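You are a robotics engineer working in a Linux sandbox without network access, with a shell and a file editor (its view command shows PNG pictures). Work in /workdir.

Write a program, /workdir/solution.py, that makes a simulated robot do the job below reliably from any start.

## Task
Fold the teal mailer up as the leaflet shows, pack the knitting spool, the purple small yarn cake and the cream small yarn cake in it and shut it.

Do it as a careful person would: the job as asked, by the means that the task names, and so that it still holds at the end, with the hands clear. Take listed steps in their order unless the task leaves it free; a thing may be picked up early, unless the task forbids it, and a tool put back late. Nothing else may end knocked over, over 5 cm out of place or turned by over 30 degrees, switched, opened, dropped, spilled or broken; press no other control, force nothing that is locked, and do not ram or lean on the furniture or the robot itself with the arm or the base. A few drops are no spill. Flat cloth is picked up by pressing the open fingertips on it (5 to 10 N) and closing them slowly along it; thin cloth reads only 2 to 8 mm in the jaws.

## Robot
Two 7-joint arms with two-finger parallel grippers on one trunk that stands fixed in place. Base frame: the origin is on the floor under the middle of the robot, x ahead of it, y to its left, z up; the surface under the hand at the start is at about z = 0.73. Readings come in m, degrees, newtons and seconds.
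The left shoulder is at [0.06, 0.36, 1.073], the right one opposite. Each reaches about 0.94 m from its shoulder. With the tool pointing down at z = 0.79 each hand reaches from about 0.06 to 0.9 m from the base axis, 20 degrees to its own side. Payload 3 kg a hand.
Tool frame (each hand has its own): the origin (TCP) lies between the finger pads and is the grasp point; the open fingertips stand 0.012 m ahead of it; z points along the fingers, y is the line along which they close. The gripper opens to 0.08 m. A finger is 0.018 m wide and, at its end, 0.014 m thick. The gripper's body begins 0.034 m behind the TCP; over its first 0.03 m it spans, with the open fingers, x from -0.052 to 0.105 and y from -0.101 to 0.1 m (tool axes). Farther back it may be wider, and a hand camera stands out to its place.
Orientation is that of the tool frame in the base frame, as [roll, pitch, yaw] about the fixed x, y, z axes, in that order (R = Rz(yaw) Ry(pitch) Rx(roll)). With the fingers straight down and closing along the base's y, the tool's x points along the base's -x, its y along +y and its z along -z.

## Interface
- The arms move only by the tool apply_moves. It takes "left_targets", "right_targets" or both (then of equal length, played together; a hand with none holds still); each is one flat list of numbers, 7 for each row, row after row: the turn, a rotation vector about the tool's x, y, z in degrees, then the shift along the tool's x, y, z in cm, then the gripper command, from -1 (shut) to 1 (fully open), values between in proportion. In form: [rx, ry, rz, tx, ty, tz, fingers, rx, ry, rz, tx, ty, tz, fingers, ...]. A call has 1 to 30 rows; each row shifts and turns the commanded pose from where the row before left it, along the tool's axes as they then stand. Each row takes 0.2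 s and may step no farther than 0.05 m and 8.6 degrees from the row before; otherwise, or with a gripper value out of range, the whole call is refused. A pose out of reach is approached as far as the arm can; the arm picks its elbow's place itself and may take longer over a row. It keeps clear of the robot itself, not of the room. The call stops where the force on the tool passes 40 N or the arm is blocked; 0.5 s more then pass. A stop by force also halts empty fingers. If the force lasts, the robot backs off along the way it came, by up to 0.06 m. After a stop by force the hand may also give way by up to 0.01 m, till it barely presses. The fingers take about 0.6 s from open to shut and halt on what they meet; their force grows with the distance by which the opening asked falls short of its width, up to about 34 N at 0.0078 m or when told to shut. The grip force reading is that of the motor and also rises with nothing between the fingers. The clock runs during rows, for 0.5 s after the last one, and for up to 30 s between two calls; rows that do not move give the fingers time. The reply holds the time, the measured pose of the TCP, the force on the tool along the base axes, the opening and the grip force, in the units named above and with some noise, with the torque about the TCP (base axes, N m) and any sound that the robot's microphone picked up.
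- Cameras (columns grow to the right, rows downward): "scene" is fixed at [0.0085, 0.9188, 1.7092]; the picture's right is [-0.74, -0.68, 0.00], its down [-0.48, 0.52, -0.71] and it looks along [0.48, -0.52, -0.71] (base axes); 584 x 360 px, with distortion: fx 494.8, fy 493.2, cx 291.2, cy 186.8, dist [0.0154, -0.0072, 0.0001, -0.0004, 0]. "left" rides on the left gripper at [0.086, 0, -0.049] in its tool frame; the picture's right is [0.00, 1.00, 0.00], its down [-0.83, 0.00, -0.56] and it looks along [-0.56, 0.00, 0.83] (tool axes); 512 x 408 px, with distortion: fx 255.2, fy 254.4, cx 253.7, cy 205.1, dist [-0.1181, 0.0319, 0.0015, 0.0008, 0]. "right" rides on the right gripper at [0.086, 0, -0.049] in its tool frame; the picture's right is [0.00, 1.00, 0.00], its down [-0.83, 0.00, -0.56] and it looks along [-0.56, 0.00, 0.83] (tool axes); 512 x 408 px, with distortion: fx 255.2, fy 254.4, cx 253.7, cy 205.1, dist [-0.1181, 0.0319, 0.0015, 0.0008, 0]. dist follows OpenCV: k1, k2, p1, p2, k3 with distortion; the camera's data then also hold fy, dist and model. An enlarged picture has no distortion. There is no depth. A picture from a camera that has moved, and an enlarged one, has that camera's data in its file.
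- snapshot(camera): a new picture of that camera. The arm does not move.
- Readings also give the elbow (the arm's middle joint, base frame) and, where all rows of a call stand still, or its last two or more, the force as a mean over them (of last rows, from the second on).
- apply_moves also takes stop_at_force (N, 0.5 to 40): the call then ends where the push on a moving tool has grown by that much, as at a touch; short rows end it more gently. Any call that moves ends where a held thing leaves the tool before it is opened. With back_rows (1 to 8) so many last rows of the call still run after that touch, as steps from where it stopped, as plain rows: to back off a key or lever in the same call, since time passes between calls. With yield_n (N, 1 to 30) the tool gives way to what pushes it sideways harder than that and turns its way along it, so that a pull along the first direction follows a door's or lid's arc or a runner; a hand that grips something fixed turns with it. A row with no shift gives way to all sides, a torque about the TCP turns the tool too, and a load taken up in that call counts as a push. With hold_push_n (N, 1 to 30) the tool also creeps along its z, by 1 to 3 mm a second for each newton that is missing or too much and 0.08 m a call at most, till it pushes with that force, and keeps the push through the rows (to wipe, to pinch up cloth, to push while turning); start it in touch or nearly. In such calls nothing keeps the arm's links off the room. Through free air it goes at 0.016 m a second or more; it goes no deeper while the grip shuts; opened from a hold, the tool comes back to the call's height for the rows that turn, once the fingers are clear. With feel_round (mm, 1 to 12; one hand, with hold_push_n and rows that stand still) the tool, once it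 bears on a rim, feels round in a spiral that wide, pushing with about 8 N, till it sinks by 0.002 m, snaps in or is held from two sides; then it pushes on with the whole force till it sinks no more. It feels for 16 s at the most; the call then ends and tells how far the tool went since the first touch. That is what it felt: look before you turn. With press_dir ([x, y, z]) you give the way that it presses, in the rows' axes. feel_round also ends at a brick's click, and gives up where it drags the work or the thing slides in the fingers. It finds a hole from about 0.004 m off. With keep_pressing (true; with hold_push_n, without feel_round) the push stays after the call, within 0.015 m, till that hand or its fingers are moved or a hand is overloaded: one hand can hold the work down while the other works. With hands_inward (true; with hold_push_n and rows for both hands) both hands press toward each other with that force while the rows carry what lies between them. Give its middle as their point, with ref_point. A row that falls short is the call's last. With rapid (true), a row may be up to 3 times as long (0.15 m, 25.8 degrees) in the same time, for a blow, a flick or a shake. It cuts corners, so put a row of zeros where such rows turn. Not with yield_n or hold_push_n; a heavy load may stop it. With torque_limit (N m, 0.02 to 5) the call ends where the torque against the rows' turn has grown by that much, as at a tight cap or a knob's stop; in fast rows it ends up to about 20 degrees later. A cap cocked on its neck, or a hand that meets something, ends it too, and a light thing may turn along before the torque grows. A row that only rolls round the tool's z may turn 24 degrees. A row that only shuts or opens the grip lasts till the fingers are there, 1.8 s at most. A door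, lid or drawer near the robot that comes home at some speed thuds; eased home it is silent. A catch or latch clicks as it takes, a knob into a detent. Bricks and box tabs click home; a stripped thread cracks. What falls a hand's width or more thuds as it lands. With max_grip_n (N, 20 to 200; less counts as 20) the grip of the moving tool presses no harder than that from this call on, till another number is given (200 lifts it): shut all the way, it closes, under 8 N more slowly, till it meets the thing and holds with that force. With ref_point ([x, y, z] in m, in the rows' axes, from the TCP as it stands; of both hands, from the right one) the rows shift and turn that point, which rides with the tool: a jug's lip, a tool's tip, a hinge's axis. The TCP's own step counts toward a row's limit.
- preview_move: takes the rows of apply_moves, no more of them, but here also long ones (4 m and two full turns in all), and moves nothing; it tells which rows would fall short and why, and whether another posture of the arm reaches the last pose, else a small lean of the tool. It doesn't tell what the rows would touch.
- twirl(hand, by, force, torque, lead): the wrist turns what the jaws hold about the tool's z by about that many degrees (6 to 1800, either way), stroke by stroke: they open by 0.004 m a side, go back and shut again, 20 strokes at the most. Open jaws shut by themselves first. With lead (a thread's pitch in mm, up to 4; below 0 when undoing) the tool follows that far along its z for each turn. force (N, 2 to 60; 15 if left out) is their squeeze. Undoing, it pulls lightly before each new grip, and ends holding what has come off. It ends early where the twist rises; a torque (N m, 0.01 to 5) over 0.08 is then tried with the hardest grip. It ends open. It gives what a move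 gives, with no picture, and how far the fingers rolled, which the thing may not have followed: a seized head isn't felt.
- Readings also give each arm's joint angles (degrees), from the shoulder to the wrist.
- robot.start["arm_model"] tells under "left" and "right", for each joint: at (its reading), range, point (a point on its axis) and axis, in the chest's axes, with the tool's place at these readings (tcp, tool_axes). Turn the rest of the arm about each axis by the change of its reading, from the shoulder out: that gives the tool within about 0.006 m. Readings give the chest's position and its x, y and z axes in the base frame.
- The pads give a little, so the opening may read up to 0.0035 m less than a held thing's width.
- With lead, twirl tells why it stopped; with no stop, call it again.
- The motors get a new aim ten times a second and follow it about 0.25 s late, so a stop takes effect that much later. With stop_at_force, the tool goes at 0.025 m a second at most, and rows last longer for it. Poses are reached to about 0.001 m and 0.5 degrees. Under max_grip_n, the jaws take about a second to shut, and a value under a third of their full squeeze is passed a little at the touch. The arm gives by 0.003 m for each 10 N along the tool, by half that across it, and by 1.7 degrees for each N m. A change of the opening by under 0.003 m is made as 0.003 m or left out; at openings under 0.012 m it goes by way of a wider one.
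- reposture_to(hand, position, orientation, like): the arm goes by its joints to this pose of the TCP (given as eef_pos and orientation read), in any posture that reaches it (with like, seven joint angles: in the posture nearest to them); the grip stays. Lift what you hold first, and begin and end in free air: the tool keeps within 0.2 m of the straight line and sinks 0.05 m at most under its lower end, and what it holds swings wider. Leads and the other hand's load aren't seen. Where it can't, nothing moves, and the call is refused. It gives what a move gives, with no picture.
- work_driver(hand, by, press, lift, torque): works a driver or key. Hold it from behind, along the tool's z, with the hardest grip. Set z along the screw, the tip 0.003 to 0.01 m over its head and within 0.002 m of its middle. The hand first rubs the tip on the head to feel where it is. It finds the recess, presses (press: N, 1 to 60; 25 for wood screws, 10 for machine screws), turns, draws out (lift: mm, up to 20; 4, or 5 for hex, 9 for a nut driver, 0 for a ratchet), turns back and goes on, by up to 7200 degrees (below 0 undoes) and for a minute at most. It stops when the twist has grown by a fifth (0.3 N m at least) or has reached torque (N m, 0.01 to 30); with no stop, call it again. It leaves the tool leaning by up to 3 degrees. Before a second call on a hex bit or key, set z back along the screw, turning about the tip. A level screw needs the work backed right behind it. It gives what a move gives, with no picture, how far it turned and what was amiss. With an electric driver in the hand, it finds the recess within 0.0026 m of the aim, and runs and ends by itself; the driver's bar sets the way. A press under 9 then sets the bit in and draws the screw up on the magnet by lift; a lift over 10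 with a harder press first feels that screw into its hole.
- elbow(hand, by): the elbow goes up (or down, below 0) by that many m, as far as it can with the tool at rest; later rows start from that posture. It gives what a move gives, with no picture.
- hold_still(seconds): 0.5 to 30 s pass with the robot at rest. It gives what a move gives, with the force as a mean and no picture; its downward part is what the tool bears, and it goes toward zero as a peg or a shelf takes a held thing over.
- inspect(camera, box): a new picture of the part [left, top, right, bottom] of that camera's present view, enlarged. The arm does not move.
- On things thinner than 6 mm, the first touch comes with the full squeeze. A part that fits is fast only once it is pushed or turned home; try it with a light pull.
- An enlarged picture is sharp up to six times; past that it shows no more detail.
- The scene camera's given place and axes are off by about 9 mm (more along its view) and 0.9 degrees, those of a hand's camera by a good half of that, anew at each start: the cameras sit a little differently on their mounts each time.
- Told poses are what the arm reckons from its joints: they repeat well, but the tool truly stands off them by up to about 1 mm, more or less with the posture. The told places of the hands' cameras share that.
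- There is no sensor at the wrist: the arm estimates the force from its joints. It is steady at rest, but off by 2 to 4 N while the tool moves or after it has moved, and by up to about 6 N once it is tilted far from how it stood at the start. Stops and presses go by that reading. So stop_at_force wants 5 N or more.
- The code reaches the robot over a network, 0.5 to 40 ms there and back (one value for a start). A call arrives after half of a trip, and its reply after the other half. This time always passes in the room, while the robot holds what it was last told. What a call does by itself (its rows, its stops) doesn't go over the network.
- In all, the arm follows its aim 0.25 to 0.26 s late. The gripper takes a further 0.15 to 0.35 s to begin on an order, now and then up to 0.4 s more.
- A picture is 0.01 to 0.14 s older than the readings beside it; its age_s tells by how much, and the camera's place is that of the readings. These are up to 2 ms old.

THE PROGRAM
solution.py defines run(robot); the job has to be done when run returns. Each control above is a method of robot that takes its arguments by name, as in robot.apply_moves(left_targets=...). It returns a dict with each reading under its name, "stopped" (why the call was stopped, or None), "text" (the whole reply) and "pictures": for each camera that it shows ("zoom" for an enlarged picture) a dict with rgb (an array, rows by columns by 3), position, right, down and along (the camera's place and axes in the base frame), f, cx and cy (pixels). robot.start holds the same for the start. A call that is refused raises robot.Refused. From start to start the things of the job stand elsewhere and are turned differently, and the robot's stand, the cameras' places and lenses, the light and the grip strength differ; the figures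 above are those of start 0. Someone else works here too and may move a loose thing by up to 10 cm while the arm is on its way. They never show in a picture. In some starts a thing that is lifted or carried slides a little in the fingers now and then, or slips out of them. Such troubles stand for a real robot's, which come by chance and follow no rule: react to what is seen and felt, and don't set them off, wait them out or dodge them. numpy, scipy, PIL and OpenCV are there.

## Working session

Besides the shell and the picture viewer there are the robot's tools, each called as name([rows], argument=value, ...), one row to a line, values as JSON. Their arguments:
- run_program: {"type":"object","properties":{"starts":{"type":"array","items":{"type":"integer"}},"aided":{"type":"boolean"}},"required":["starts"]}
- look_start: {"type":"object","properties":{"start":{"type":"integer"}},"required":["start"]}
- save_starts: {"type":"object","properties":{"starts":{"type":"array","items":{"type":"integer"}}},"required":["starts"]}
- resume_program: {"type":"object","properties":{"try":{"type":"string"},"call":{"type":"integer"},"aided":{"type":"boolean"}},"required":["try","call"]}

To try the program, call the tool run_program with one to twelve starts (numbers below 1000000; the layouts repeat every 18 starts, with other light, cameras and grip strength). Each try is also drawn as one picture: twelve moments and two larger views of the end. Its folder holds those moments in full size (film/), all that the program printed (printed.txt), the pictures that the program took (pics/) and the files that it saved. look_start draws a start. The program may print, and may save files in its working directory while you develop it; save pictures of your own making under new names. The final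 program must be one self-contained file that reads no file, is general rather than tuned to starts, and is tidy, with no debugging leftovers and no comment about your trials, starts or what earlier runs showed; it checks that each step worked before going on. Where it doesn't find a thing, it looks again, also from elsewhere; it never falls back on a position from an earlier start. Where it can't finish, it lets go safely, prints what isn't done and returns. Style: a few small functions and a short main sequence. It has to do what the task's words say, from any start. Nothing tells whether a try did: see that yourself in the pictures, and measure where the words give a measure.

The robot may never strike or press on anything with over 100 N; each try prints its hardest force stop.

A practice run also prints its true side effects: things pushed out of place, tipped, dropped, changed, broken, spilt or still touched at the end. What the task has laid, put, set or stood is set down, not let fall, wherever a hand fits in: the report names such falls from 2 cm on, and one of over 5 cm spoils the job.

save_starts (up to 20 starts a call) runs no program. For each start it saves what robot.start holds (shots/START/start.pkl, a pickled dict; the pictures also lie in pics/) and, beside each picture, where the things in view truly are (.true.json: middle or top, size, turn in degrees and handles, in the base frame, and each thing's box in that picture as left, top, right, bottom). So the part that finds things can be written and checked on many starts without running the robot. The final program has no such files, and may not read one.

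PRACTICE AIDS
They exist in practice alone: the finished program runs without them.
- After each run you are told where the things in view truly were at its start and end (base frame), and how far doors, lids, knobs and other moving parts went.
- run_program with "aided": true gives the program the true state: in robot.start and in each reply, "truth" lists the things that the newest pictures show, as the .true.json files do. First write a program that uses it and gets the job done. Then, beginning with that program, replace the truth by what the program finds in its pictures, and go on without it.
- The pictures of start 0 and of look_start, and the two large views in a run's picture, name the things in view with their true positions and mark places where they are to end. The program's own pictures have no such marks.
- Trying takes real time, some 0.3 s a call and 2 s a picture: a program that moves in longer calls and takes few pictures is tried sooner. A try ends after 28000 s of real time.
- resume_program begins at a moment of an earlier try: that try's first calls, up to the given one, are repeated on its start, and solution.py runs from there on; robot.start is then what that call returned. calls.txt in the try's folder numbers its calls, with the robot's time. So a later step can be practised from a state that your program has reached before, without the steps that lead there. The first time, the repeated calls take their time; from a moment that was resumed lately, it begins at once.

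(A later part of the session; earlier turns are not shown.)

View /tmp/p1.png

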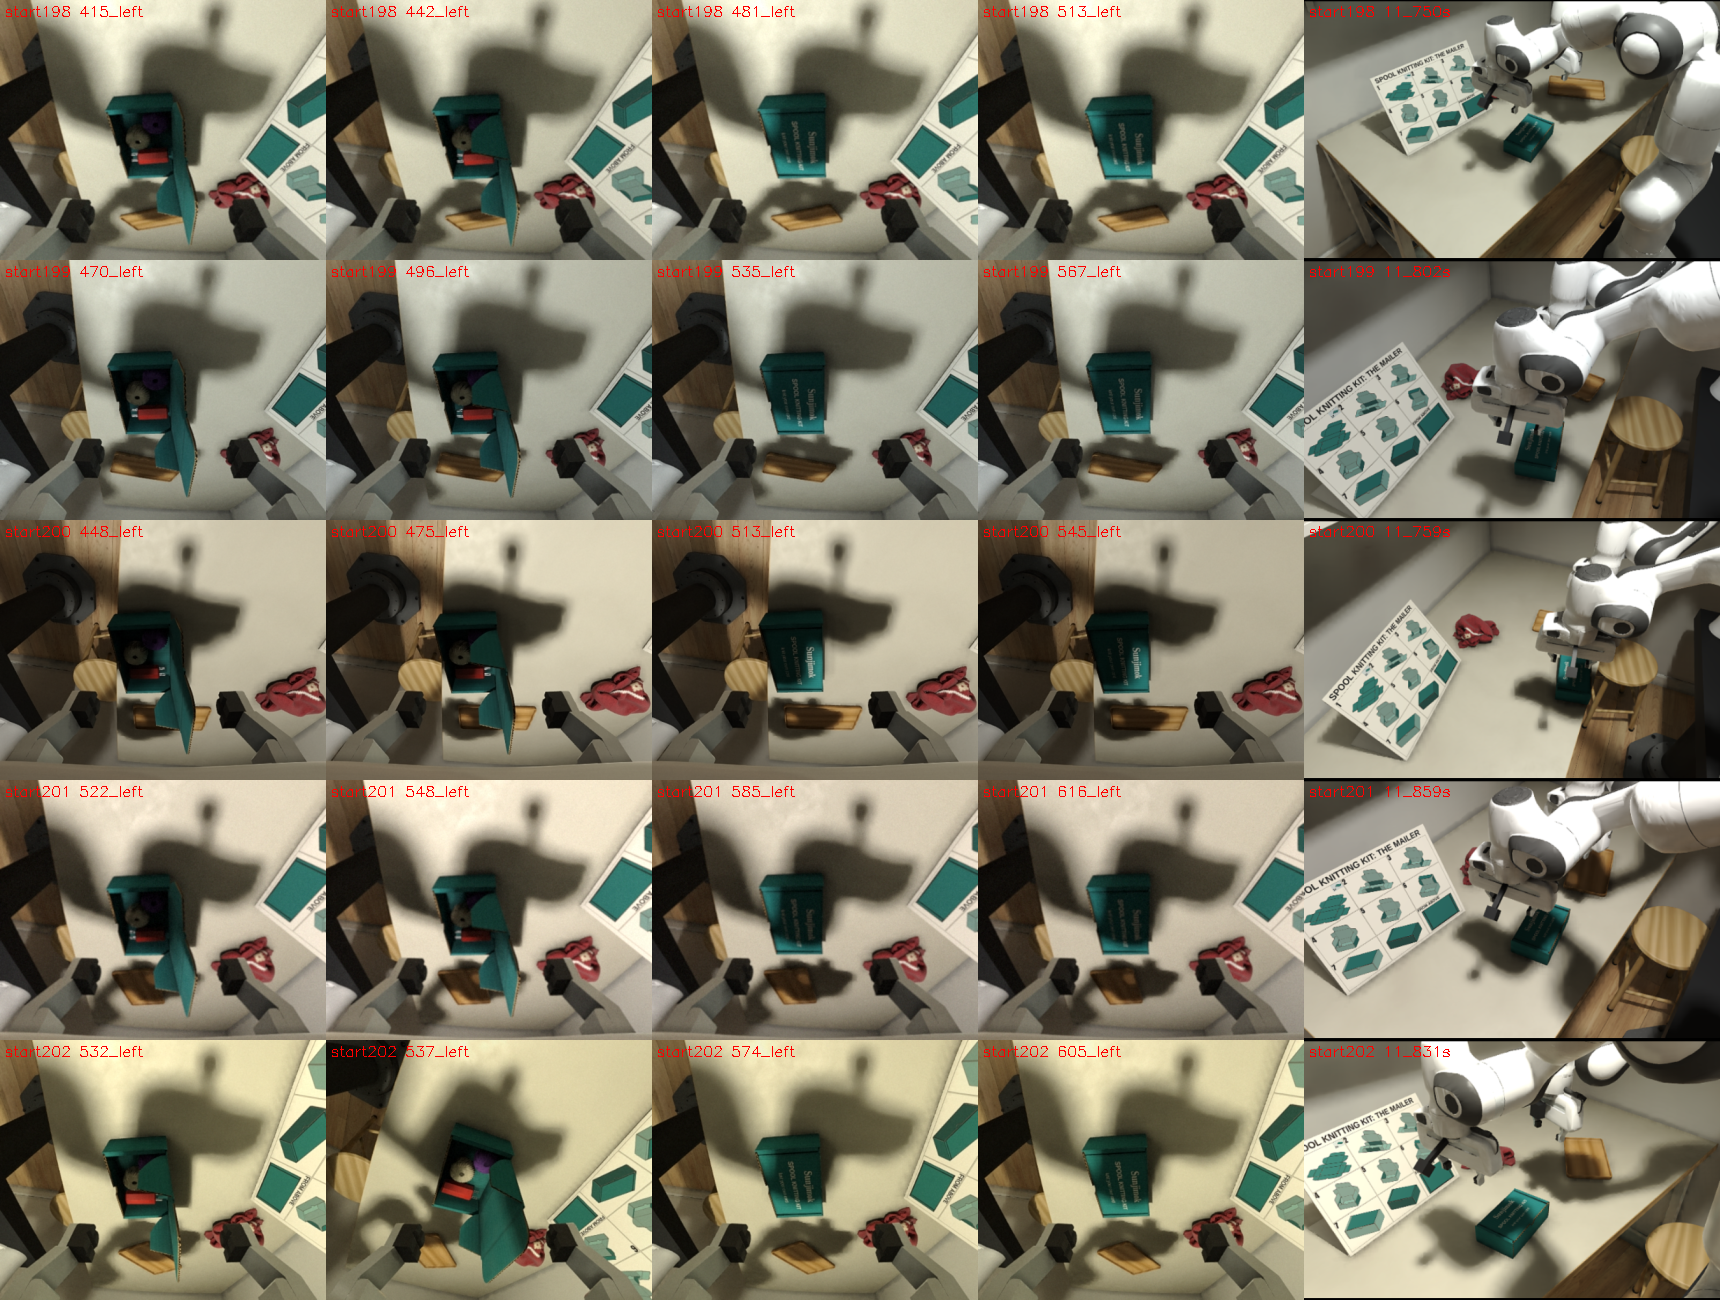

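View /tmp/p2.png

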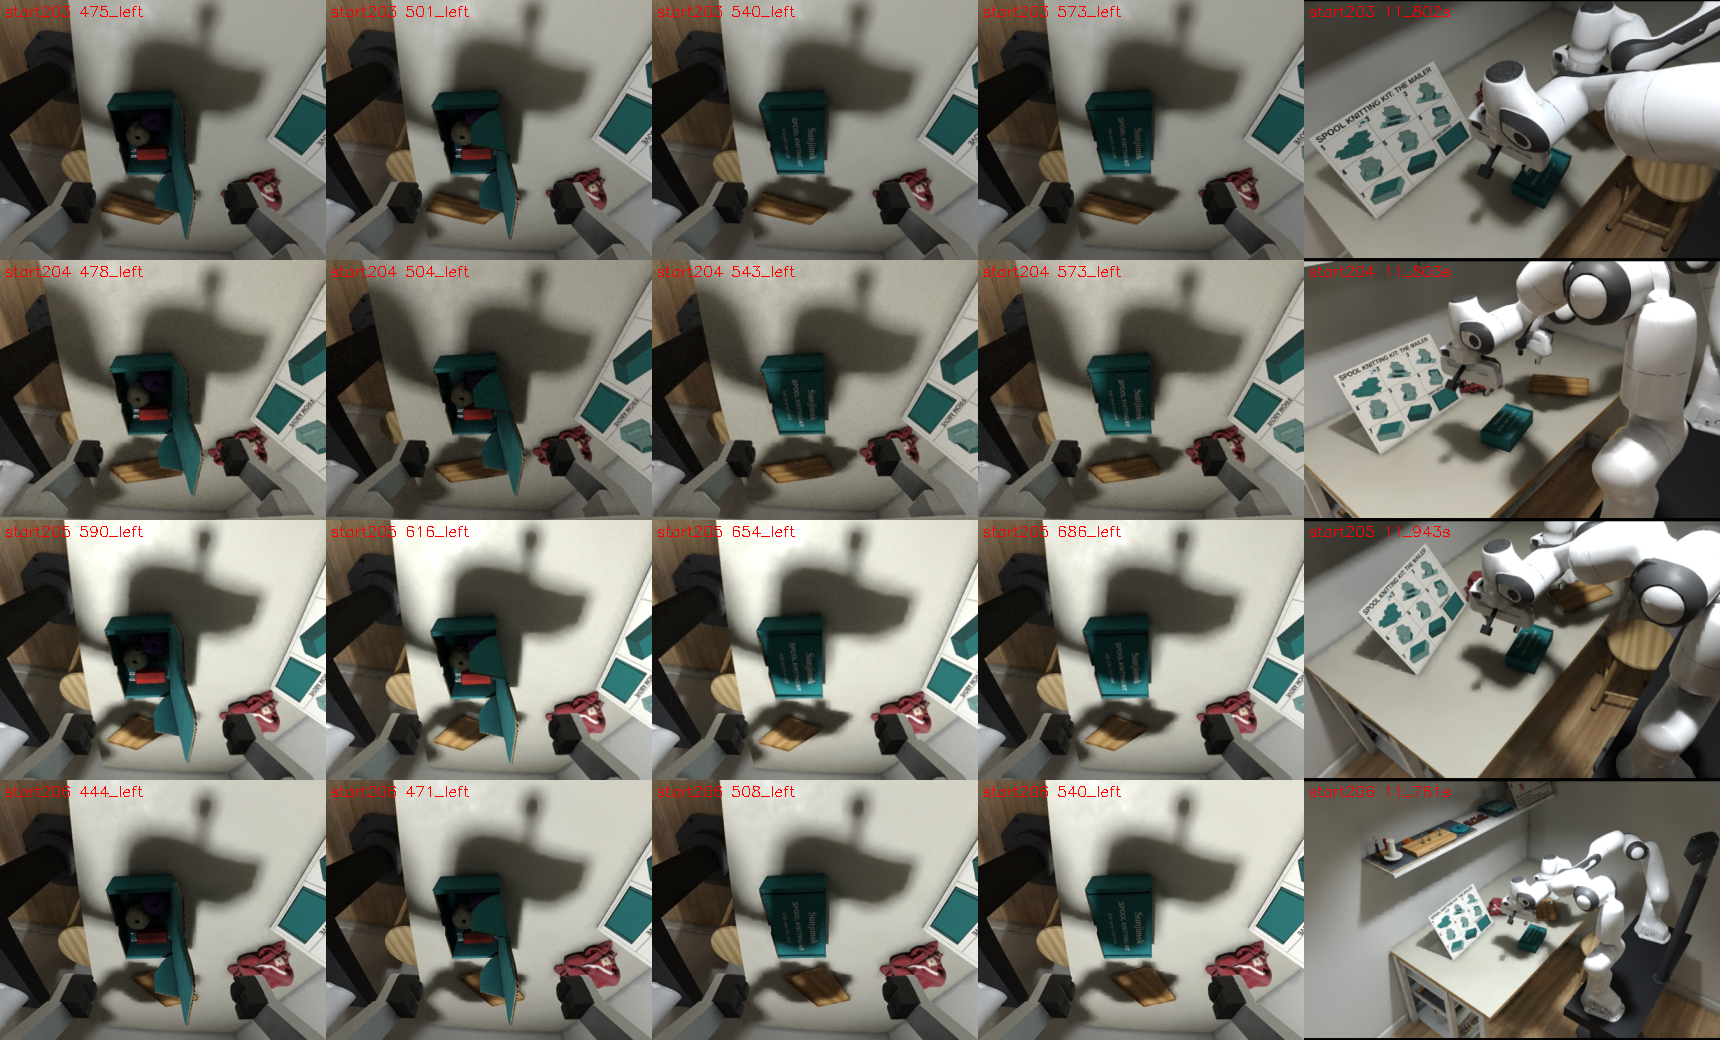

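run_program(starts=[207,208,209,210,211,212,213,214,215])

```text
start 207: the program ran to its end; ended at 789 s after 515 calls; force stops 0; side effects: none; picture: runs/097_start207/film.png
truly, at the start (base frame, m): teal mailer middle [0.589, 0.118, 0.731], turned -29.0 degrees; knitting spool middle [0.619, -0.326, 0.751], turned -17.0 degrees; teal mailer inside top [0.59, 0.121, 0.733], turned -29.0 degrees; small yarn cake middle [0.654, -0.251, 0.753], turned 163.0 degrees; small yarn cake middle [0.656, -0.162, 0.753], turned -157.0 degrees; teal mailer back wall middle [0.63, 0.191, 0.731], turned to -0.0 degrees (shut 90.0, open 0.0); teal mailer left outer wall middle [0.483, 0.177, 0.731], turned to -0.0 degrees (shut 90.0, open 0.0); teal mailer left back ear middle [0.529, 0.246, 0.731], turned to 0.0 degrees (shut 90.0, open 0.0); teal mailer front wall middle [0.548, 0.045, 0.731], turned to 0.0 degrees (shut 90.0, open 0.0); teal mailer left wall top middle [0.456, 0.192, 0.731], turned to -0.0 degrees (shut 90.0, open 0.0); teal mailer left front ear middle [0.448, 0.102, 0.731], turned to -0.0 degrees (shut 90.0, open 0.0); wooden tray middle [0.642, -0.247, 0.737], turned -17.0 degrees; teal mailer left inner wall middle [0.43, 0.207, 0.731], turned to -0.0 degrees (shut 90.0, open 0.0); teal mailer lid middle [0.67, 0.263, 0.731], turned to -0.0 degrees (shut 90.0, open 0.0); teal mailer left lid wing middle [0.581, 0.314, 0.731], turned to 0.0 degrees (shut 90.0, open 0.0); teal mailer right outer wall middle [0.694, 0.059, 0.731], turned to -0.0 degrees (shut 90.0, open 0.0)
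truly, at the end (base frame, m): teal mailer right wall top middle [0.604, 0.084, 0.787], turned to 88.4 degrees (shut 90.0, open 0.0); teal mailer left wall top middle [0.567, 0.261, 0.787], turned to 90.5 degrees (shut 90.0, open 0.0); teal mailer right lid wing middle [0.602, 0.092, 0.765], turned to 88.8 degrees (shut 90.0, open 0.0); teal mailer right outer wall middle [0.605, 0.081, 0.759], turned to 89.5 degrees (shut 90.0, open 0.0); teal mailer right inner wall middle [0.603, 0.088, 0.76], turned to 90.9 degrees (shut 90.0, open 0.0); teal mailer left lid wing middle [0.568, 0.253, 0.765], turned to 88.8 degrees (shut 90.0, open 0.0); teal mailer left outer wall middle [0.566, 0.264, 0.759], turned to 89.5 degrees (shut 90.0, open 0.0); teal mailer left inner wall middle [0.568, 0.257, 0.759], turned to 88.8 degrees (shut 90.0, open 0.0); teal mailer lid middle [0.586, 0.172, 0.785], turned to 90.0 degrees (shut 90.0, open 0.0); teal mailer tuck flap middle [0.533, 0.161, 0.76], turned to 89.6 degrees (shut 90.0, open 0.0); teal mailer front wall middle [0.53, 0.161, 0.759], turned to 89.3 degrees (shut 90.0, open 0.0); teal mailer back wall middle [0.64, 0.184, 0.759], turned to 91.1 degrees (shut 90.0, open 0.0); wooden tray middle [0.642, -0.247, 0.737], turned -17.0 degrees; kit box leaflet middle [0.95, 0.371, 0.863], turned -78.0 degrees; red jumper middle [0.966, -0.007, 0.754], its own corners (two of the hem, then the upper outer ends) [[0.979, 0.089, 0.735], [1.054, -0.093, 0.733], [0.991, -0.05, 0.738], [0.911, -0.013, 0.733]], the middle of its top edge [1.032, 0.017, 0.731], 20% lying open
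truly, parts that move: teal mailer back wall turns from 90 (shut) to 0 (open) degrees: -0 at the start, -0.1 to 144.5 on the way, 91.1 at the end; teal mailer left outer wall turns from 90 (shut) to 0 (open) degrees: -0 at the start, -0 to 90.4 on the way, 89.5 at the end; teal mailer left back ear turns from 90 (shut) to 0 (open) degrees: 0 at the start, -19.1 to 146 on the way, 89.5 at the end; teal mailer front wall turns from 90 (shut) to 0 (open) degrees: 0 at the start, 0 to 143.8 on the way, 89.3 at the end; teal mailer left wall top turns from 90 (shut) to 0 (open) degrees: -0 at the start, -0 to 98.3 on the way, 90.5 at the end; teal mailer left front ear turns from 90 (shut) to 0 (open) degrees: -0 at the start, -21 to 150 on the way, 89.5 at the end; teal mailer left inner wall turns from 90 (shut) to 0 (open) degrees: -0 at the start, -0 to 107.9 on the way, 88.8 at the end; teal mailer lid turns from 90 (shut) to 0 (open) degrees: -0 at the start, -39.1 to 90 on the way, 90 at the end
The mailer is folded, packed and shut.

start 208: the program ran to its end; ended at 857 s after 561 calls; force stops 0; side effects: none; picture: runs/097_start208/film.png
truly, at the start (base frame, m): teal mailer middle [0.542, 0.079, 0.731], turned -123.0 degrees; knitting spool middle [0.618, -0.276, 0.751], turned 93.0 degrees; teal mailer inside top [0.545, 0.077, 0.733], turned -123.0 degrees; small yarn cake middle [0.536, -0.269, 0.753], turned -87.0 degrees; small yarn cake middle [0.452, -0.297, 0.753], turned -47.0 degrees; wooden tray middle [0.536, -0.281, 0.737], turned 93.0 degrees; teal mailer left outer wall middle [0.608, 0.181, 0.731], turned to -0.0 degrees (shut 90.0, open 0.0); teal mailer left wall top middle [0.625, 0.207, 0.731], turned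 to 0.0 degrees (shut 90.0, open 0.0); teal mailer left inner wall middle [0.641, 0.232, 0.731], turned to 0.0 degrees (shut 90.0, open 0.0); teal mailer left back ear middle [0.674, 0.131, 0.731], turned to 0.0 degrees (shut 90.0, open 0.0); teal mailer left front ear middle [0.535, 0.221, 0.731], turned to -0.0 degrees (shut 90.0, open 0.0); teal mailer back wall middle [0.613, 0.034, 0.731], turned to -0.0 degrees (shut 90.0, open 0.0); teal mailer left lid wing middle [0.738, 0.074, 0.731], turned to 0.0 degrees (shut 90.0, open 0.0); teal mailer front wall middle [0.472, 0.125, 0.731], turned to 0.0 degrees (shut 90.0, open 0.0); teal mailer lid middle [0.682, -0.011, 0.731], turned to -0.0 degrees (shut 90.0, open 0.0); teal mailer right inner wall middle [0.443, -0.074, 0.731], turned to 0.0 degrees (shut 90.0, open 0.0)
truly, at the end (base frame, m): teal mailer right wall top middle [0.607, 0.084, 0.787], turned to 88.2 degrees (shut 90.0, open 0.0); teal mailer left wall top middle [0.567, 0.26, 0.786], turned to 90.6 degrees (shut 90.0, open 0.0); teal mailer right lid wing middle [0.605, 0.092, 0.764], turned to 89.7 degrees (shut 90.0, open 0.0); teal mailer right outer wall middle [0.608, 0.081, 0.759], turned to 89.5 degrees (shut 90.0, open 0.0); teal mailer right inner wall middle [0.606, 0.088, 0.76], turned to 91.0 degrees (shut 90.0, open 0.0); teal mailer left lid wing middle [0.569, 0.252, 0.764], turned to 89.2 degrees (shut 90.0, open 0.0); teal mailer left outer wall middle [0.566, 0.263, 0.759], turned to 89.5 degrees (shut 90.0, open 0.0); teal mailer left inner wall middle [0.568, 0.256, 0.759], turned to 88.6 degrees (shut 90.0, open 0.0); teal mailer lid middle [0.587, 0.172, 0.784], turned to 91.0 degrees (shut 90.0, open 0.0); teal mailer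 tuck flap middle [0.534, 0.16, 0.758], turned to 88.5 degrees (shut 90.0, open 0.0); teal mailer front wall middle [0.532, 0.159, 0.759], turned to 89.3 degrees (shut 90.0, open 0.0); teal mailer back wall middle [0.641, 0.184, 0.759], turned to 91.1 degrees (shut 90.0, open 0.0); kit box leaflet middle [0.927, 0.361, 0.863], turned -76.0 degrees; red jumper middle [0.916, -0.007, 0.754], its own corners (two of the hem, then the upper outer ends) [[0.929, 0.09, 0.735], [1.004, -0.093, 0.733], [0.941, -0.049, 0.738], [0.861, -0.012, 0.733]], the middle of its top edge [0.982, 0.017, 0.731], 20% lying open; wooden tray middle [0.536, -0.281, 0.737], turned 93.0 degrees
truly, parts that move: teal mailer left outer wall turns from 90 (shut) to 0 (open) degrees: -0 at the start, -0 to 90.5 on the way, 89.5 at the end; teal mailer left wall top turns from 90 (shut) to 0 (open) degrees: 0 at the start, 0 to 98.6 on the way, 90.6 at the end; teal mailer left inner wall turns from 90 (shut) to 0 (open) degrees: 0 at the start, 0 to 107.8 on the way, 88.6 at the end; teal mailer left back ear turns from 90 (shut) to 0 (open) degrees: 0 at the start, -16.8 to 145.5 on the way, 89.5 at the end; teal mailer left front ear turns from 90 (shut) to 0 (open) degrees: -0 at the start, -21.1 to 150 on the way, 89.5 at the end; teal mailer back wall turns from 90 (shut) to 0 (open) degrees: -0 at the start, -0.1 to 143.5 on the way, 91.1 at the end; teal mailer left lid wing turns from 90 (shut) to 0 (open) degrees: 0 at the start, 0 to 154.9 on the way, 89.2 at the end; teal mailer front wall turns from 90 (shut) to 0 (open) degrees: 0 at the start, 0 to 143.8 on the way, 89.3 at the end
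The mailer is folded, packed and shut.

start 209: the program ran to its end; ended at 807 s after 523 calls; force stops 0; side effects: none; picture: runs/097_start209/film.png
truly, at the start (base frame, m): teal mailer middle [0.548, 0.238, 0.731], turned -116.0 degrees; knitting spool middle [0.606, -0.144, 0.751], turned -115.0 degrees; teal mailer inside top [0.552, 0.236, 0.733], turned -116.0 degrees; small yarn cake middle [0.676, -0.189, 0.753], turned 65.0 degrees; small yarn cake middle [0.763, -0.203, 0.753], turned 105.0 degrees; wooden tray middle [0.681, -0.178, 0.737], turned -115.0 degrees; teal mailer right front ear middle [0.424, 0.171, 0.731], turned to -0.0 degrees (shut 90.0, open 0.0); teal mailer right outer wall middle [0.495, 0.129, 0.731], turned to -0.0 degrees (shut 90.0, open 0.0); teal mailer front wall middle [0.473, 0.274, 0.731], turned to 0.0 degrees (shut 90.0, open 0.0); teal mailer right wall top middle [0.482, 0.101, 0.731], turned to 0.0 degrees (shut 90.0, open 0.0); teal mailer right inner wall middle [0.469, 0.074, 0.731], turned to 0.0 degrees (shut 90.0, open 0.0); teal mailer right back ear middle [0.573, 0.098, 0.731], turned to 0.0 degrees (shut 90.0, open 0.0); teal mailer back wall middle [0.624, 0.201, 0.731], turned to -0.0 degrees (shut 90.0, open 0.0); teal mailer left front ear middle [0.524, 0.377, 0.731], turned to -0.0 degrees (shut 90.0, open 0.0); teal mailer left outer wall middle [0.601, 0.347, 0.731], turned to -0.0 degrees (shut 90.0, open 0.0); teal mailer right lid wing middle [0.654, 0.073, 0.731], turned to 0.0 degrees (shut 90.0, open 0.0)
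truly, at the end (base frame, m): teal mailer right wall top middle [0.605, 0.083, 0.787], turned to 88.3 degrees (shut 90.0, open 0.0); teal mailer left wall top middle [0.566, 0.259, 0.786], turned to 90.8 degrees (shut 90.0, open 0.0); teal mailer right lid wing middle [0.603, 0.09, 0.765], turned to 89.1 degrees (shut 90.0, open 0.0); teal mailer right outer wall middle [0.606, 0.079, 0.759], turned to 89.5 degrees (shut 90.0, open 0.0); teal mailer right inner wall middle [0.604, 0.086, 0.76], turned to 91.0 degrees (shut 90.0, open 0.0); teal mailer left lid wing middle [0.568, 0.252, 0.765], turned to 87.6 degrees (shut 90.0, open 0.0); teal mailer left outer wall middle [0.566, 0.262, 0.759], turned to 89.5 degrees (shut 90.0, open 0.0); teal mailer left inner wall middle [0.567, 0.256, 0.759], turned to 89.7 degrees (shut 90.0, open 0.0); teal mailer lid middle [0.586, 0.171, 0.785], turned to 90.9 degrees (shut 90.0, open 0.0); teal mailer tuck flap middle [0.533, 0.159, 0.759], turned to 88.7 degrees (shut 90.0, open 0.0); teal mailer front wall middle [0.53, 0.159, 0.759], turned to 89.3 degrees (shut 90.0, open 0.0); teal mailer back wall middle [0.64, 0.183, 0.759], turned to 91.1 degrees (shut 90.0, open 0.0); wooden tray middle [0.681, -0.178, 0.737], turned -115.0 degrees; red jumper middle [0.966, 0.043, 0.754], its own corners (two of the hem, then the upper outer ends) [[0.979, 0.139, 0.735], [1.054, -0.043, 0.733], [0.991, 0.0, 0.738], [0.911, 0.037, 0.733]], the middle of its top edge [1.032, 0.067, 0.731], 20% lying open
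truly, parts that move: teal mailer right front ear turns from 90 (shut) to 0 (open) degrees: -0 at the start, -22.9 to 151.5 on the way, 89.5 at the end; teal mailer right outer wall turns from 90 (shut) to 0 (open) degrees: -0 at the start, -4.6 to 90.5 on the way, 89.5 at the end; teal mailer front wall turns from 90 (shut) to 0 (open) degrees: 0 at the start, 0 to 144.5 on the way, 89.3 at the end; teal mailer right wall top turns from 90 (shut) to 0 (open) degrees: 0 at the start, -0.1 to 89.5 on the way, 88.3 at the end; teal mailer right inner wall turns from 90 (shut) to 0 (open) degrees: 0 at the start, 0 to 111.7 on the way, 91 at the end; teal mailer right back ear turns from 90 (shut) to 0 (open) degrees: 0 at the start, -18.9 to 145.6 on the way, 89.5 at the end; teal mailer back wall turns from 90 (shut) to 0 (open) degrees: -0 at the start, -0.1 to 144.4 on the way, 91.1 at the end; teal mailer left front ear turns from 90 (shut) to 0 (open) degrees: -0 at the start, -22.9 to 150.4 on the way, 89.5 at the end
The mailer is folded, packed and shut.

start 210: the program ran to its end; ended at 831 s after 527 calls; force stops 1, the hardest at 40 N; side effects: none; picture: runs/097_start210/film.png
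truly, at the start (base frame, m): teal mailer middle [0.596, 0.164, 0.731], turned -110.0 degrees; knitting spool middle [0.553, -0.337, 0.751], turned -22.0 degrees; teal mailer inside top [0.6, 0.163, 0.733], turned -110.0 degrees; small yarn cake middle [0.594, -0.265, 0.753], turned 158.0 degrees; small yarn cake middle [0.603, -0.177, 0.753], turned -162.0 degrees; teal mailer back wall middle [0.675, 0.136, 0.731], turned to -0.0 degrees (shut 90.0, open 0.0); teal mailer front wall middle [0.517, 0.192, 0.731], turned to 0.0 degrees (shut 90.0, open 0.0); teal mailer left outer wall middle [0.636, 0.278, 0.731], turned to -0.0 degrees (shut 90.0, open 0.0); teal mailer left back ear middle [0.712, 0.244, 0.731], turned to 0.0 degrees (shut 90.0, open 0.0); teal mailer right outer wall middle [0.555, 0.05, 0.731], turned to -0.0 degrees (shut 90.0, open 0.0); teal mailer left front ear middle [0.556, 0.3, 0.731], turned to -0.0 degrees (shut 90.0, open 0.0); teal mailer left wall top middle [0.647, 0.307, 0.731], turned to 0.0 degrees (shut 90.0, open 0.0); teal mailer right back ear middle [0.635, 0.028, 0.731], turned to 0.0 degrees (shut 90.0, open 0.0); teal mailer right front ear middle [0.48, 0.083, 0.731], turned to -0.0 degrees (shut 90.0, open 0.0); teal mailer lid middle [0.753, 0.108, 0.731], turned to -0.0 degrees (shut 90.0, open 0.0); teal mailer right wall top middle [0.545, 0.021, 0.731], turned to 0.0 degrees (shut 90.0, open 0.0)
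truly, at the end (base frame, m): teal mailer right wall top middle [0.602, 0.084, 0.787], turned to 88.1 degrees (shut 90.0, open 0.0); teal mailer left wall top middle [0.571, 0.262, 0.786], turned to 90.7 degrees (shut 90.0, open 0.0); teal mailer right lid wing middle [0.601, 0.092, 0.764], turned to 88.9 degrees (shut 90.0, open 0.0); teal mailer right outer wall middle [0.603, 0.081, 0.759], turned to 89.5 degrees (shut 90.0, open 0.0); teal mailer right inner wall middle [0.602, 0.088, 0.76], turned to 91.1 degrees (shut 90.0, open 0.0); teal mailer left lid wing middle [0.572, 0.254, 0.764], turned to 87.6 degrees (shut 90.0, open 0.0); teal mailer left outer wall middle [0.57, 0.265, 0.759], turned to 89.5 degrees (shut 90.0, open 0.0); teal mailer left inner wall middle [0.571, 0.258, 0.759], turned to 89.8 degrees (shut 90.0, open 0.0); teal mailer lid middle [0.587, 0.173, 0.784], turned to 91.0 degrees (shut 90.0, open 0.0); teal mailer tuck flap middle [0.534, 0.163, 0.758], turned to 88.6 degrees (shut 90.0, open 0.0); teal mailer front wall middle [0.531, 0.163, 0.759], turned to 89.3 degrees (shut 90.0, open 0.0); teal mailer back wall middle [0.642, 0.183, 0.759], turned to 91.1 degrees (shut 90.0, open 0.0); wooden tray middle [0.583, -0.26, 0.737], turned -22.0 degrees; red jumper middle [0.966, -0.007, 0.754], its own corners (two of the hem, then the upper outer ends) [[0.979, 0.089, 0.735], [1.054, -0.093, 0.733], [0.991, -0.05, 0.738], [0.911, -0.013, 0.733]], the middle of its top edge [1.032, 0.017, 0.731], 20% lying open; kit box leaflet middle [1.006, 0.399, 0.863], turned -85.0 degrees
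truly, parts that move: teal mailer back wall turns from 90 (shut) to 0 (open) degrees: -0 at the start, -0.1 to 144 on the way, 91.1 at the end; teal mailer front wall turns from 90 (shut) to 0 (open) degrees: 0 at the start, 0 to 143.9 on the way, 89.3 at the end; teal mailer left outer wall turns from 90 (shut) to 0 (open) degrees: -0 at the start, -0 to 90.5 on the way, 89.5 at the end; teal mailer left back ear turns from 90 (shut) to 0 (open) degrees: 0 at the start, -17.8 to 146 on the way, 89.5 at the end; teal mailer right outer wall turns from 90 (shut) to 0 (open) degrees: -0 at the start, -4.9 to 90.5 on the way, 89.5 at the end; teal mailer left front ear turns from 90 (shut) to 0 (open) degrees: -0 at the start, -21.3 to 150.1 on the way, 89.5 at the end; teal mailer left wall top turns from 90 (shut) to 0 (open) degrees: 0 at the start, 0 to 98.1 on the way, 90.7 at the end; teal mailer right back ear turns from 90 (shut) to 0 (open) degrees: 0 at the start, -17.8 to 147.2 on the way, 89.5 at the end
The mailer is folded, packed and shut.

start 211: the program ran to its end; ended at 853 s after 559 calls; force stops 0; side effects: none; picture: runs/097_start211/film.png
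truly, at the start (base frame, m): teal mailer middle [0.647, 0.132, 0.731], turned 0.0 degrees; knitting spool middle [0.514, -0.228, 0.751], turned -104.0 degrees; teal mailer inside top [0.647, 0.136, 0.733], turned 0.0 degrees; small yarn cake middle [0.591, -0.259, 0.753], turned 76.0 degrees; small yarn cake middle [0.679, -0.257, 0.753], turned 116.0 degrees; wooden tray middle [0.594, -0.248, 0.737], turned -104.0 degrees; teal mailer left outer wall middle [0.526, 0.132, 0.731], turned to -0.0 degrees (shut 90.0, open 0.0); teal mailer left back ear middle [0.532, 0.215, 0.731], turned to 0.0 degrees (shut 90.0, open 0.0); teal mailer left wall top middle [0.495, 0.132, 0.731], turned to 0.0 degrees (shut 90.0, open 0.0); teal mailer back wall middle [0.647, 0.216, 0.731], turned to -0.0 degrees (shut 90.0, open 0.0); teal mailer left inner wall middle [0.465, 0.132, 0.731], turned to 0.0 degrees (shut 90.0, open 0.0); teal mailer left front ear middle [0.532, 0.05, 0.731], turned to -0.0 degrees (shut 90.0, open 0.0); teal mailer front wall middle [0.647, 0.049, 0.731], turned to 0.0 degrees (shut 90.0, open 0.0); teal mailer left lid wing middle [0.545, 0.3, 0.731], turned to 0.0 degrees (shut 90.0, open 0.0); teal mailer lid middle [0.647, 0.299, 0.731], turned to -0.0 degrees (shut 90.0, open 0.0); teal mailer right outer wall middle [0.768, 0.132, 0.731], turned to -0.0 degrees (shut 90.0, open 0.0)
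truly, at the end (base frame, m): teal mailer right wall top middle [0.606, 0.084, 0.787], turned to 88.4 degrees (shut 90.0, open 0.0); teal mailer left wall top middle [0.567, 0.26, 0.786], turned to 90.8 degrees (shut 90.0, open 0.0); teal mailer right lid wing middle [0.605, 0.092, 0.764], turned to 89.9 degrees (shut 90.0, open 0.0); teal mailer right outer wall middle [0.607, 0.081, 0.759], turned to 89.5 degrees (shut 90.0, open 0.0); teal mailer left lid wing middle [0.568, 0.253, 0.764], turned to 88.6 degrees (shut 90.0, open 0.0); teal mailer right inner wall middle [0.606, 0.088, 0.76], turned to 90.8 degrees (shut 90.0, open 0.0); teal mailer left outer wall middle [0.566, 0.263, 0.759], turned to 89.5 degrees (shut 90.0, open 0.0); teal mailer left inner wall middle [0.567, 0.256, 0.759], turned to 88.7 degrees (shut 90.0, open 0.0); teal mailer lid middle [0.587, 0.172, 0.784], turned to 91.1 degrees (shut 90.0, open 0.0); teal mailer front wall middle [0.531, 0.159, 0.759], turned to 89.4 degrees (shut 90.0, open 0.0); teal mailer tuck flap middle [0.534, 0.16, 0.758], turned to 88.4 degrees (shut 90.0, open 0.0); teal mailer back wall middle [0.641, 0.184, 0.759], turned to 91.1 degrees (shut 90.0, open 0.0); wooden tray middle [0.594, -0.248, 0.737], turned -104.0 degrees; kit box leaflet middle [0.99, 0.36, 0.863], turned -90.0 degrees; red jumper middle [0.966, -0.007, 0.754], its own corners (two of the hem, then the upper outer ends) [[0.979, 0.09, 0.735], [1.054, -0.093, 0.733], [0.991, -0.049, 0.738], [0.911, -0.012, 0.733]], the middle of its top edge [1.032, 0.017, 0.731], 20% lying open
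truly, parts that move: teal mailer left outer wall turns from 90 (shut) to 0 (open) degrees: -0 at the start, -0 to 90.5 on the way, 89.5 at the end; teal mailer left back ear turns from 90 (shut) to 0 (open) degrees: 0 at the start, -19.4 to 146 on the way, 89.5 at the end; teal mailer left wall top turns from 90 (shut) to 0 (open) degrees: 0 at the start, 0 to 98.2 on the way, 90.8 at the end; teal mailer back wall turns from 90 (shut) to 0 (open) degrees: -0 at the start, -0 to 144.6 on the way, 91.1 at the end; teal mailer left inner wall turns from 90 (shut) to 0 (open) degrees: 0 at the start, 0 to 105.9 on the way, 88.7 at the end; teal mailer left front ear turns from 90 (shut) to 0 (open) degrees: -0 at the start, -21.3 to 150.5 on the way, 89.5 at the end; teal mailer front wall turns from 90 (shut) to 0 (open) degrees: 0 at the start, 0 to 143.9 on the way, 89.4 at the end; teal mailer left lid wing turns from 90 (shut) to 0 (open) degrees: 0 at the start, 0 to 152.6 on the way, 88.6 at the end
The mailer is folded, packed and shut.

start 212: the program ran to its end; ended at 872 s after 562 calls; force stops 1, the hardest at 40 N; side effects: none; picture: runs/097_start212/film.png
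truly, at the start (base frame, m): teal mailer middle [0.519, 0.135, 0.731], turned -122.0 degrees; knitting spool middle [0.613, -0.196, 0.751], turned -76.0 degrees; teal mailer inside top [0.522, 0.133, 0.733], turned -122.0 degrees; small yarn cake middle [0.695, -0.186, 0.753], turned 104.0 degrees; small yarn cake middle [0.771, -0.142, 0.753], turned 144.0 degrees; teal mailer left inner wall middle [0.616, 0.289, 0.731], turned to 0.0 degrees (shut 90.0, open 0.0); teal mailer left wall top middle [0.6, 0.264, 0.731], turned to 0.0 degrees (shut 90.0, open 0.0); teal mailer left outer wall middle [0.583, 0.238, 0.731], turned to -0.0 degrees (shut 90.0, open 0.0); teal mailer left back ear middle [0.65, 0.188, 0.731], turned to 0.0 degrees (shut 90.0, open 0.0); teal mailer left front ear middle [0.51, 0.277, 0.731], turned to -0.0 degrees (shut 90.0, open 0.0); teal mailer left lid wing middle [0.715, 0.132, 0.731], turned to 0.0 degrees (shut 90.0, open 0.0); teal mailer back wall middle [0.59, 0.09, 0.731], turned to -0.0 degrees (shut 90.0, open 0.0); wooden tray middle [0.692, -0.174, 0.737], turned -76.0 degrees; teal mailer front wall middle [0.448, 0.18, 0.731], turned to 0.0 degrees (shut 90.0, open 0.0); teal mailer lid middle [0.659, 0.046, 0.731], turned to -0.0 degrees (shut 90.0, open 0.0); kit box leaflet middle [0.927, 0.457, 0.863], turned -93.0 degrees
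truly, at the end (base frame, m): teal mailer right wall top middle [0.606, 0.081, 0.787], turned to 88.0 degrees (shut 90.0, open 0.0); teal mailer left wall top middle [0.568, 0.257, 0.787], turned to 90.1 degrees (shut 90.0, open 0.0); teal mailer right lid wing middle [0.604, 0.089, 0.764], turned to 89.7 degrees (shut 90.0, open 0.0); teal mailer right outer wall middle [0.607, 0.077, 0.759], turned to 89.5 degrees (shut 90.0, open 0.0); teal mailer right inner wall middle [0.605, 0.084, 0.76], turned to 91.3 degrees (shut 90.0, open 0.0); teal mailer left lid wing middle [0.57, 0.249, 0.764], turned to 89.0 degrees (shut 90.0, open 0.0); teal mailer left outer wall middle [0.567, 0.26, 0.759], turned to 89.5 degrees (shut 90.0, open 0.0); teal mailer left inner wall middle [0.569, 0.253, 0.759], turned to 89.2 degrees (shut 90.0, open 0.0); teal mailer lid middle [0.587, 0.169, 0.784], turned to 91.0 degrees (shut 90.0, open 0.0); teal mailer tuck flap middle [0.534, 0.158, 0.758], turned to 88.5 degrees (shut 90.0, open 0.0); teal mailer front wall middle [0.531, 0.157, 0.759], turned to 89.3 degrees (shut 90.0, open 0.0); teal mailer back wall middle [0.642, 0.181, 0.759], turned to 91.1 degrees (shut 90.0, open 0.0); wooden tray middle [0.692, -0.174, 0.737], turned -76.0 degrees; red jumper middle [0.916, 0.043, 0.754], its own corners (two of the hem, then the upper outer ends) [[0.929, 0.14, 0.735], [1.004, -0.043, 0.733], [0.941, 0.001, 0.738], [0.861, 0.038, 0.733]], the middle of its top edge [0.982, 0.067, 0.731], 20% lying open; kit box leaflet middle [0.927, 0.457, 0.863], turned -93.0 degrees
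truly, parts that move: teal mailer left inner wall turns from 90 (shut) to 0 (open) degrees: 0 at the start, 0 to 107.7 on the way, 89.2 at the end; teal mailer left wall top turns from 90 (shut) to 0 (open) degrees: 0 at the start, 0 to 98.9 on the way, 90.1 at the end; teal mailer left outer wall turns from 90 (shut) to 0 (open) degrees: -0 at the start, -0 to 90.5 on the way, 89.5 at the end; teal mailer left back ear turns from 90 (shut) to 0 (open) degrees: 0 at the start, -18.8 to 145.4 on the way, 89.5 at the end; teal mailer left front ear turns from 90 (shut) to 0 (open) degrees: -0 at the start, -21.7 to 151.4 on the way, 89.5 at the end; teal mailer left lid wing turns from 90 (shut) to 0 (open) degrees: 0 at the start, -0.1 to 155.1 on the way, 89 at the end; teal mailer back wall turns from 90 (shut) to 0 (open) degrees: -0 at the start, -0.1 to 144.3 on the way, 91.1 at the end; teal mailer front wall turns from 90 (shut) to 0 (open) degrees: 0 at the start, 0 to 144 on the way, 89.3 at the end
The mailer is folded, packed and shut.

start 213: the program ran to its end; ended at 772 s after 492 calls; force stops 1, the hardest at 40 N; side effects: none; picture: runs/097_start213/film.png
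truly, at the start (base frame, m): teal mailer middle [0.54, 0.154, 0.731], turned -64.0 degrees; knitting spool middle [0.553, -0.284, 0.751], turned 5.0 degrees; teal mailer inside top [0.544, 0.156, 0.733], turned -64.0 degrees; small yarn cake middle [0.557, -0.202, 0.753], turned -175.0 degrees; small yarn cake middle [0.526, -0.119, 0.753], turned -135.0 degrees; teal mailer left lid wing middle [0.645, 0.32, 0.731], turned to 0.0 degrees (shut 90.0, open 0.0); teal mailer lid middle [0.689, 0.228, 0.731], turned to -0.0 degrees (shut 90.0, open 0.0); teal mailer back wall middle [0.616, 0.192, 0.731], turned to -0.0 degrees (shut 90.0, open 0.0); teal mailer left back ear middle [0.563, 0.294, 0.731], turned to 0.0 degrees (shut 90.0, open 0.0); teal mailer tuck flap middle [0.76, 0.263, 0.731], turned to -0.0 degrees (shut 90.0, open 0.0); wooden tray middle [0.545, -0.203, 0.737], turned 5.0 degrees; teal mailer left outer wall middle [0.486, 0.263, 0.731], turned to -0.0 degrees (shut 90.0, open 0.0); teal mailer right lid wing middle [0.736, 0.137, 0.731], turned to 0.0 degrees (shut 90.0, open 0.0); teal mailer left wall top middle [0.473, 0.29, 0.731], turned to 0.0 degrees (shut 90.0, open 0.0); teal mailer right back ear middle [0.665, 0.088, 0.731], turned to 0.0 degrees (shut 90.0, open 0.0); teal mailer left inner wall middle [0.459, 0.317, 0.731], turned to 0.0 degrees (shut 90.0, open 0.0)
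truly, at the end (base frame, m): teal mailer right wall top middle [0.606, 0.083, 0.787], turned to 87.5 degrees (shut 90.0, open 0.0); teal mailer left wall top middle [0.565, 0.259, 0.786], turned to 90.9 degrees (shut 90.0, open 0.0); teal mailer right lid wing middle [0.604, 0.091, 0.764], turned to 89.2 degrees (shut 90.0, open 0.0); teal mailer right outer wall middle [0.607, 0.08, 0.759], turned to 89.5 degrees (shut 90.0, open 0.0); teal mailer right inner wall middle [0.605, 0.087, 0.76], turned to 91.7 degrees (shut 90.0, open 0.0); teal mailer left lid wing middle [0.566, 0.252, 0.764], turned to 87.6 degrees (shut 90.0, open 0.0); teal mailer left outer wall middle [0.564, 0.262, 0.759], turned to 89.5 degrees (shut 90.0, open 0.0); teal mailer left inner wall middle [0.565, 0.256, 0.759], turned to 89.5 degrees (shut 90.0, open 0.0); teal mailer lid middle [0.586, 0.171, 0.784], turned to 90.9 degrees (shut 90.0, open 0.0); teal mailer tuck flap middle [0.533, 0.159, 0.758], turned to 88.6 degrees (shut 90.0, open 0.0); teal mailer front wall middle [0.53, 0.158, 0.759], turned to 89.2 degrees (shut 90.0, open 0.0); teal mailer back wall middle [0.64, 0.184, 0.759], turned to 91.2 degrees (shut 90.0, open 0.0); wooden tray middle [0.545, -0.203, 0.737], turned 5.0 degrees; kit box leaflet middle [0.929, 0.424, 0.863], turned -91.0 degrees; red jumper middle [0.916, 0.043, 0.754], its own corners (two of the hem, then the upper outer ends) [[0.929, 0.139, 0.735], [1.004, -0.043, 0.733], [0.941, 0.0, 0.738], [0.861, 0.037, 0.733]], the middle of its top edge [0.982, 0.067, 0.731], 20% lying open
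truly, parts that move: teal mailer left lid wing turns from 90 (shut) to 0 (open) degrees: 0 at the start, 0 to 150.7 on the way, 87.6 at the end; teal mailer lid turns from 90 (shut) to 0 (open) degrees: -0 at the start, -38.4 to 91 on the way, 90.9 at the end; teal mailer back wall turns from 90 (shut) to 0 (open) degrees: -0 at the start, -0.1 to 143.8 on the way, 91.2 at the end; teal mailer left back ear turns from 90 (shut) to 0 (open) degrees: 0 at the start, -17.4 to 145.1 on the way, 89.5 at the end; teal mailer tuck flap turns from 90 (shut) to 0 (open) degrees: -0 at the start, -12.2 to 122.9 on the way, 88.6 at the end; teal mailer left outer wall turns from 90 (shut) to 0 (open) degrees: -0 at the start, -0 to 90.5 on the way, 89.5 at the end; teal mailer right lid wing turns from 90 (shut) to 0 (open) degrees: 0 at the start, 0 to 154.8 on the way, 89.2 at the end; teal mailer left wall top turns from 90 (shut) to 0 (open) degrees: 0 at the start, 0 to 98.7 on the way, 90.9 at the end
The mailer is folded, packed and shut.

start 214: the program ran to its end; ended at 790 s after 521 calls; force stops 1, the hardest at 40 N; side effects: none; picture: runs/097_start214/film.png
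truly, at the start (base frame, m): teal mailer middle [0.599, 0.174, 0.731], turned -103.0 degrees; knitting spool middle [0.629, -0.12, 0.751], turned -171.0 degrees; teal mailer inside top [0.603, 0.173, 0.733], turned -103.0 degrees; small yarn cake middle [0.632, -0.202, 0.753], turned 9.0 degrees; small yarn cake middle [0.669, -0.282, 0.753], turned 49.0 degrees; teal mailer left wall top middle [0.633, 0.322, 0.731], turned to 0.0 degrees (shut 90.0, open 0.0); teal mailer left outer wall middle [0.626, 0.292, 0.731], turned to -0.0 degrees (shut 90.0, open 0.0); teal mailer left inner wall middle [0.64, 0.351, 0.731], turned to 0.0 degrees (shut 90.0, open 0.0); teal mailer left front ear middle [0.544, 0.304, 0.731], turned to -0.0 degrees (shut 90.0, open 0.0); teal mailer left back ear middle [0.705, 0.267, 0.731], turned to 0.0 degrees (shut 90.0, open 0.0); teal mailer front wall middle [0.517, 0.193, 0.731], turned to 0.0 degrees (shut 90.0, open 0.0); teal mailer back wall middle [0.681, 0.155, 0.731], turned to -0.0 degrees (shut 90.0, open 0.0); teal mailer left lid wing middle [0.785, 0.235, 0.731], turned to 0.0 degrees (shut 90.0, open 0.0); teal mailer lid middle [0.761, 0.136, 0.731], turned to -0.0 degrees (shut 90.0, open 0.0); wooden tray middle [0.644, -0.2, 0.737], turned -171.0 degrees; teal mailer right outer wall middle [0.572, 0.056, 0.731], turned to -0.0 degrees (shut 90.0, open 0.0)
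truly, at the end (base frame, m): teal mailer right wall top middle [0.605, 0.084, 0.787], turned to 88.0 degrees (shut 90.0, open 0.0); teal mailer left wall top middle [0.566, 0.26, 0.786], turned to 90.6 degrees (shut 90.0, open 0.0); teal mailer right lid wing middle [0.603, 0.092, 0.764], turned to 88.9 degrees (shut 90.0, open 0.0); teal mailer right outer wall middle [0.606, 0.081, 0.759], turned to 89.5 degrees (shut 90.0, open 0.0); teal mailer right inner wall middle [0.604, 0.088, 0.76], turned to 91.2 degrees (shut 90.0, open 0.0); teal mailer left lid wing middle [0.567, 0.253, 0.764], turned to 88.3 degrees (shut 90.0, open 0.0); teal mailer left outer wall middle [0.565, 0.263, 0.759], turned to 89.5 degrees (shut 90.0, open 0.0); teal mailer left inner wall middle [0.567, 0.257, 0.759], turned to 89.2 degrees (shut 90.0, open 0.0); teal mailer lid middle [0.586, 0.172, 0.784], turned to 91.0 degrees (shut 90.0, open 0.0); teal mailer tuck flap middle [0.533, 0.16, 0.758], turned to 88.6 degrees (shut 90.0, open 0.0); teal mailer front wall middle [0.53, 0.16, 0.759], turned to 89.3 degrees (shut 90.0, open 0.0); teal mailer back wall middle [0.64, 0.184, 0.759], turned to 91.1 degrees (shut 90.0, open 0.0); wooden tray middle [0.644, -0.2, 0.737], turned -171.0 degrees; kit box leaflet middle [0.961, 0.454, 0.863], turned -81.0 degrees; red jumper middle [0.966, 0.043, 0.754], its own corners (two of the hem, then the upper outer ends) [[0.979, 0.14, 0.735], [1.054, -0.043, 0.733], [0.991, 0.001, 0.738], [0.911, 0.038, 0.733]], the middle of its top edge [1.032, 0.067, 0.731], 20% lying open
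truly, parts that move: teal mailer left wall top turns from 90 (shut) to 0 (open) degrees: 0 at the start, 0 to 98.5 on the way, 90.6 at the end; teal mailer left outer wall turns from 90 (shut) to 0 (open) degrees: -0 at the start, -0 to 90.5 on the way, 89.5 at the end; teal mailer left inner wall turns from 90 (shut) to 0 (open) degrees: 0 at the start, 0 to 107.5 on the way, 89.2 at the end; teal mailer left front ear turns from 90 (shut) to 0 (open) degrees: -0 at the start, -24.1 to 151.7 on the way, 89.5 at the end; teal mailer left back ear turns from 90 (shut) to 0 (open) degrees: 0 at the start, -16.1 to 143.1 on the way, 89.5 at the end; teal mailer front wall turns from 90 (shut) to 0 (open) degrees: 0 at the start, 0 to 145 on the way, 89.3 at the end; teal mailer back wall turns from 90 (shut) to 0 (open) degrees: -0 at the start, -0.1 to 143.3 on the way, 91.1 at the end; teal mailer left lid wing turns from 90 (shut) to 0 (open) degrees: 0 at the start, 0 to 152.8 on the way, 88.3 at the end
The mailer is folded, packed and shut.

start 215: the program ran to its end; ended at 798 s after 510 calls; force stops 1, the hardest at 40 N; side effects: none; picture: runs/097_start215/film.png
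truly, at the start (base frame, m): teal mailer middle [0.609, 0.22, 0.731], turned -81.0 degrees; knitting spool middle [0.601, -0.184, 0.751], turned -48.0 degrees; teal mailer inside top [0.613, 0.221, 0.733], turned -81.0 degrees; small yarn cake middle [0.669, -0.137, 0.753], turned 132.0 degrees; small yarn cake middle [0.716, -0.062, 0.753], turned 172.0 degrees; teal mailer left front ear middle [0.51, 0.321, 0.731], turned to -0.0 degrees (shut 90.0, open 0.0); teal mailer front wall middle [0.527, 0.207, 0.731], turned to 0.0 degrees (shut 90.0, open 0.0); wooden tray middle [0.661, -0.128, 0.737], turned -48.0 degrees; teal mailer left outer wall middle [0.59, 0.34, 0.731], turned to -0.0 degrees (shut 90.0, open 0.0); teal mailer left wall top middle [0.585, 0.37, 0.731], turned to 0.0 degrees (shut 90.0, open 0.0); teal mailer left inner wall middle [0.581, 0.4, 0.731], turned to 0.0 degrees (shut 90.0, open 0.0); teal mailer right front ear middle [0.546, 0.094, 0.731], turned to -0.0 degrees (shut 90.0, open 0.0); teal mailer left back ear middle [0.673, 0.347, 0.731], turned to 0.0 degrees (shut 90.0, open 0.0); teal mailer right inner wall middle [0.638, 0.04, 0.731], turned to 0.0 degrees (shut 90.0, open 0.0); teal mailer back wall middle [0.692, 0.234, 0.731], turned to -0.0 degrees (shut 90.0, open 0.0); teal mailer right outer wall middle [0.628, 0.101, 0.731], turned to -0.0 degrees (shut 90.0, open 0.0)
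truly, at the end (base frame, m): teal mailer right wall top middle [0.607, 0.079, 0.787], turned to 88.3 degrees (shut 90.0, open 0.0); teal mailer left wall top middle [0.568, 0.255, 0.787], turned to 90.3 degrees (shut 90.0, open 0.0); teal mailer right lid wing middle [0.605, 0.087, 0.764], turned to 88.9 degrees (shut 90.0, open 0.0); teal mailer right outer wall middle [0.607, 0.076, 0.759], turned to 89.5 degrees (shut 90.0, open 0.0); teal mailer right inner wall middle [0.606, 0.083, 0.76], turned to 90.9 degrees (shut 90.0, open 0.0); teal mailer left lid wing middle [0.569, 0.248, 0.764], turned to 88.4 degrees (shut 90.0, open 0.0); teal mailer left outer wall middle [0.567, 0.259, 0.759], turned to 89.5 degrees (shut 90.0, open 0.0); teal mailer left inner wall middle [0.568, 0.252, 0.759], turned to 89.4 degrees (shut 90.0, open 0.0); teal mailer lid middle [0.588, 0.167, 0.784], turned to 91.0 degrees (shut 90.0, open 0.0); teal mailer tuck flap middle [0.535, 0.156, 0.758], turned to 88.5 degrees (shut 90.0, open 0.0); teal mailer front wall middle [0.532, 0.155, 0.759], turned to 89.3 degrees (shut 90.0, open 0.0); teal mailer back wall middle [0.642, 0.179, 0.759], turned to 91.1 degrees (shut 90.0, open 0.0); wooden tray middle [0.665, -0.133, 0.737], turned -50.0 degrees
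truly, parts that move: teal mailer left front ear turns from 90 (shut) to 0 (open) degrees: -0 at the start, -23.2 to 151.9 on the way, 89.5 at the end; teal mailer front wall turns from 90 (shut) to 0 (open) degrees: 0 at the start, 0 to 144.6 on the way, 89.3 at the end; teal mailer left outer wall turns from 90 (shut) to 0 (open) degrees: -0 at the start, -0 to 90.5 on the way, 89.5 at the end; teal mailer left wall top turns from 90 (shut) to 0 (open) degrees: 0 at the start, 0 to 99.4 on the way, 90.3 at the end; teal mailer left inner wall turns from 90 (shut) to 0 (open) degrees: 0 at the start, 0 to 108.2 on the way, 89.4 at the end; teal mailer right front ear turns from 90 (shut) to 0 (open) degrees: -0 at the start, -23.2 to 149.4 on the way, 89.5 at the end; teal mailer left back ear turns from 90 (shut) to 0 (open) degrees: 0 at the start, -20.4 to 146.9 on the way, 89.5 at the end; teal mailer right inner wall turns from 90 (shut) to 0 (open) degrees: 0 at the start, -0.1 to 117.9 on the way, 90.9 at the end
The mailer is folded, packed and shut.
```

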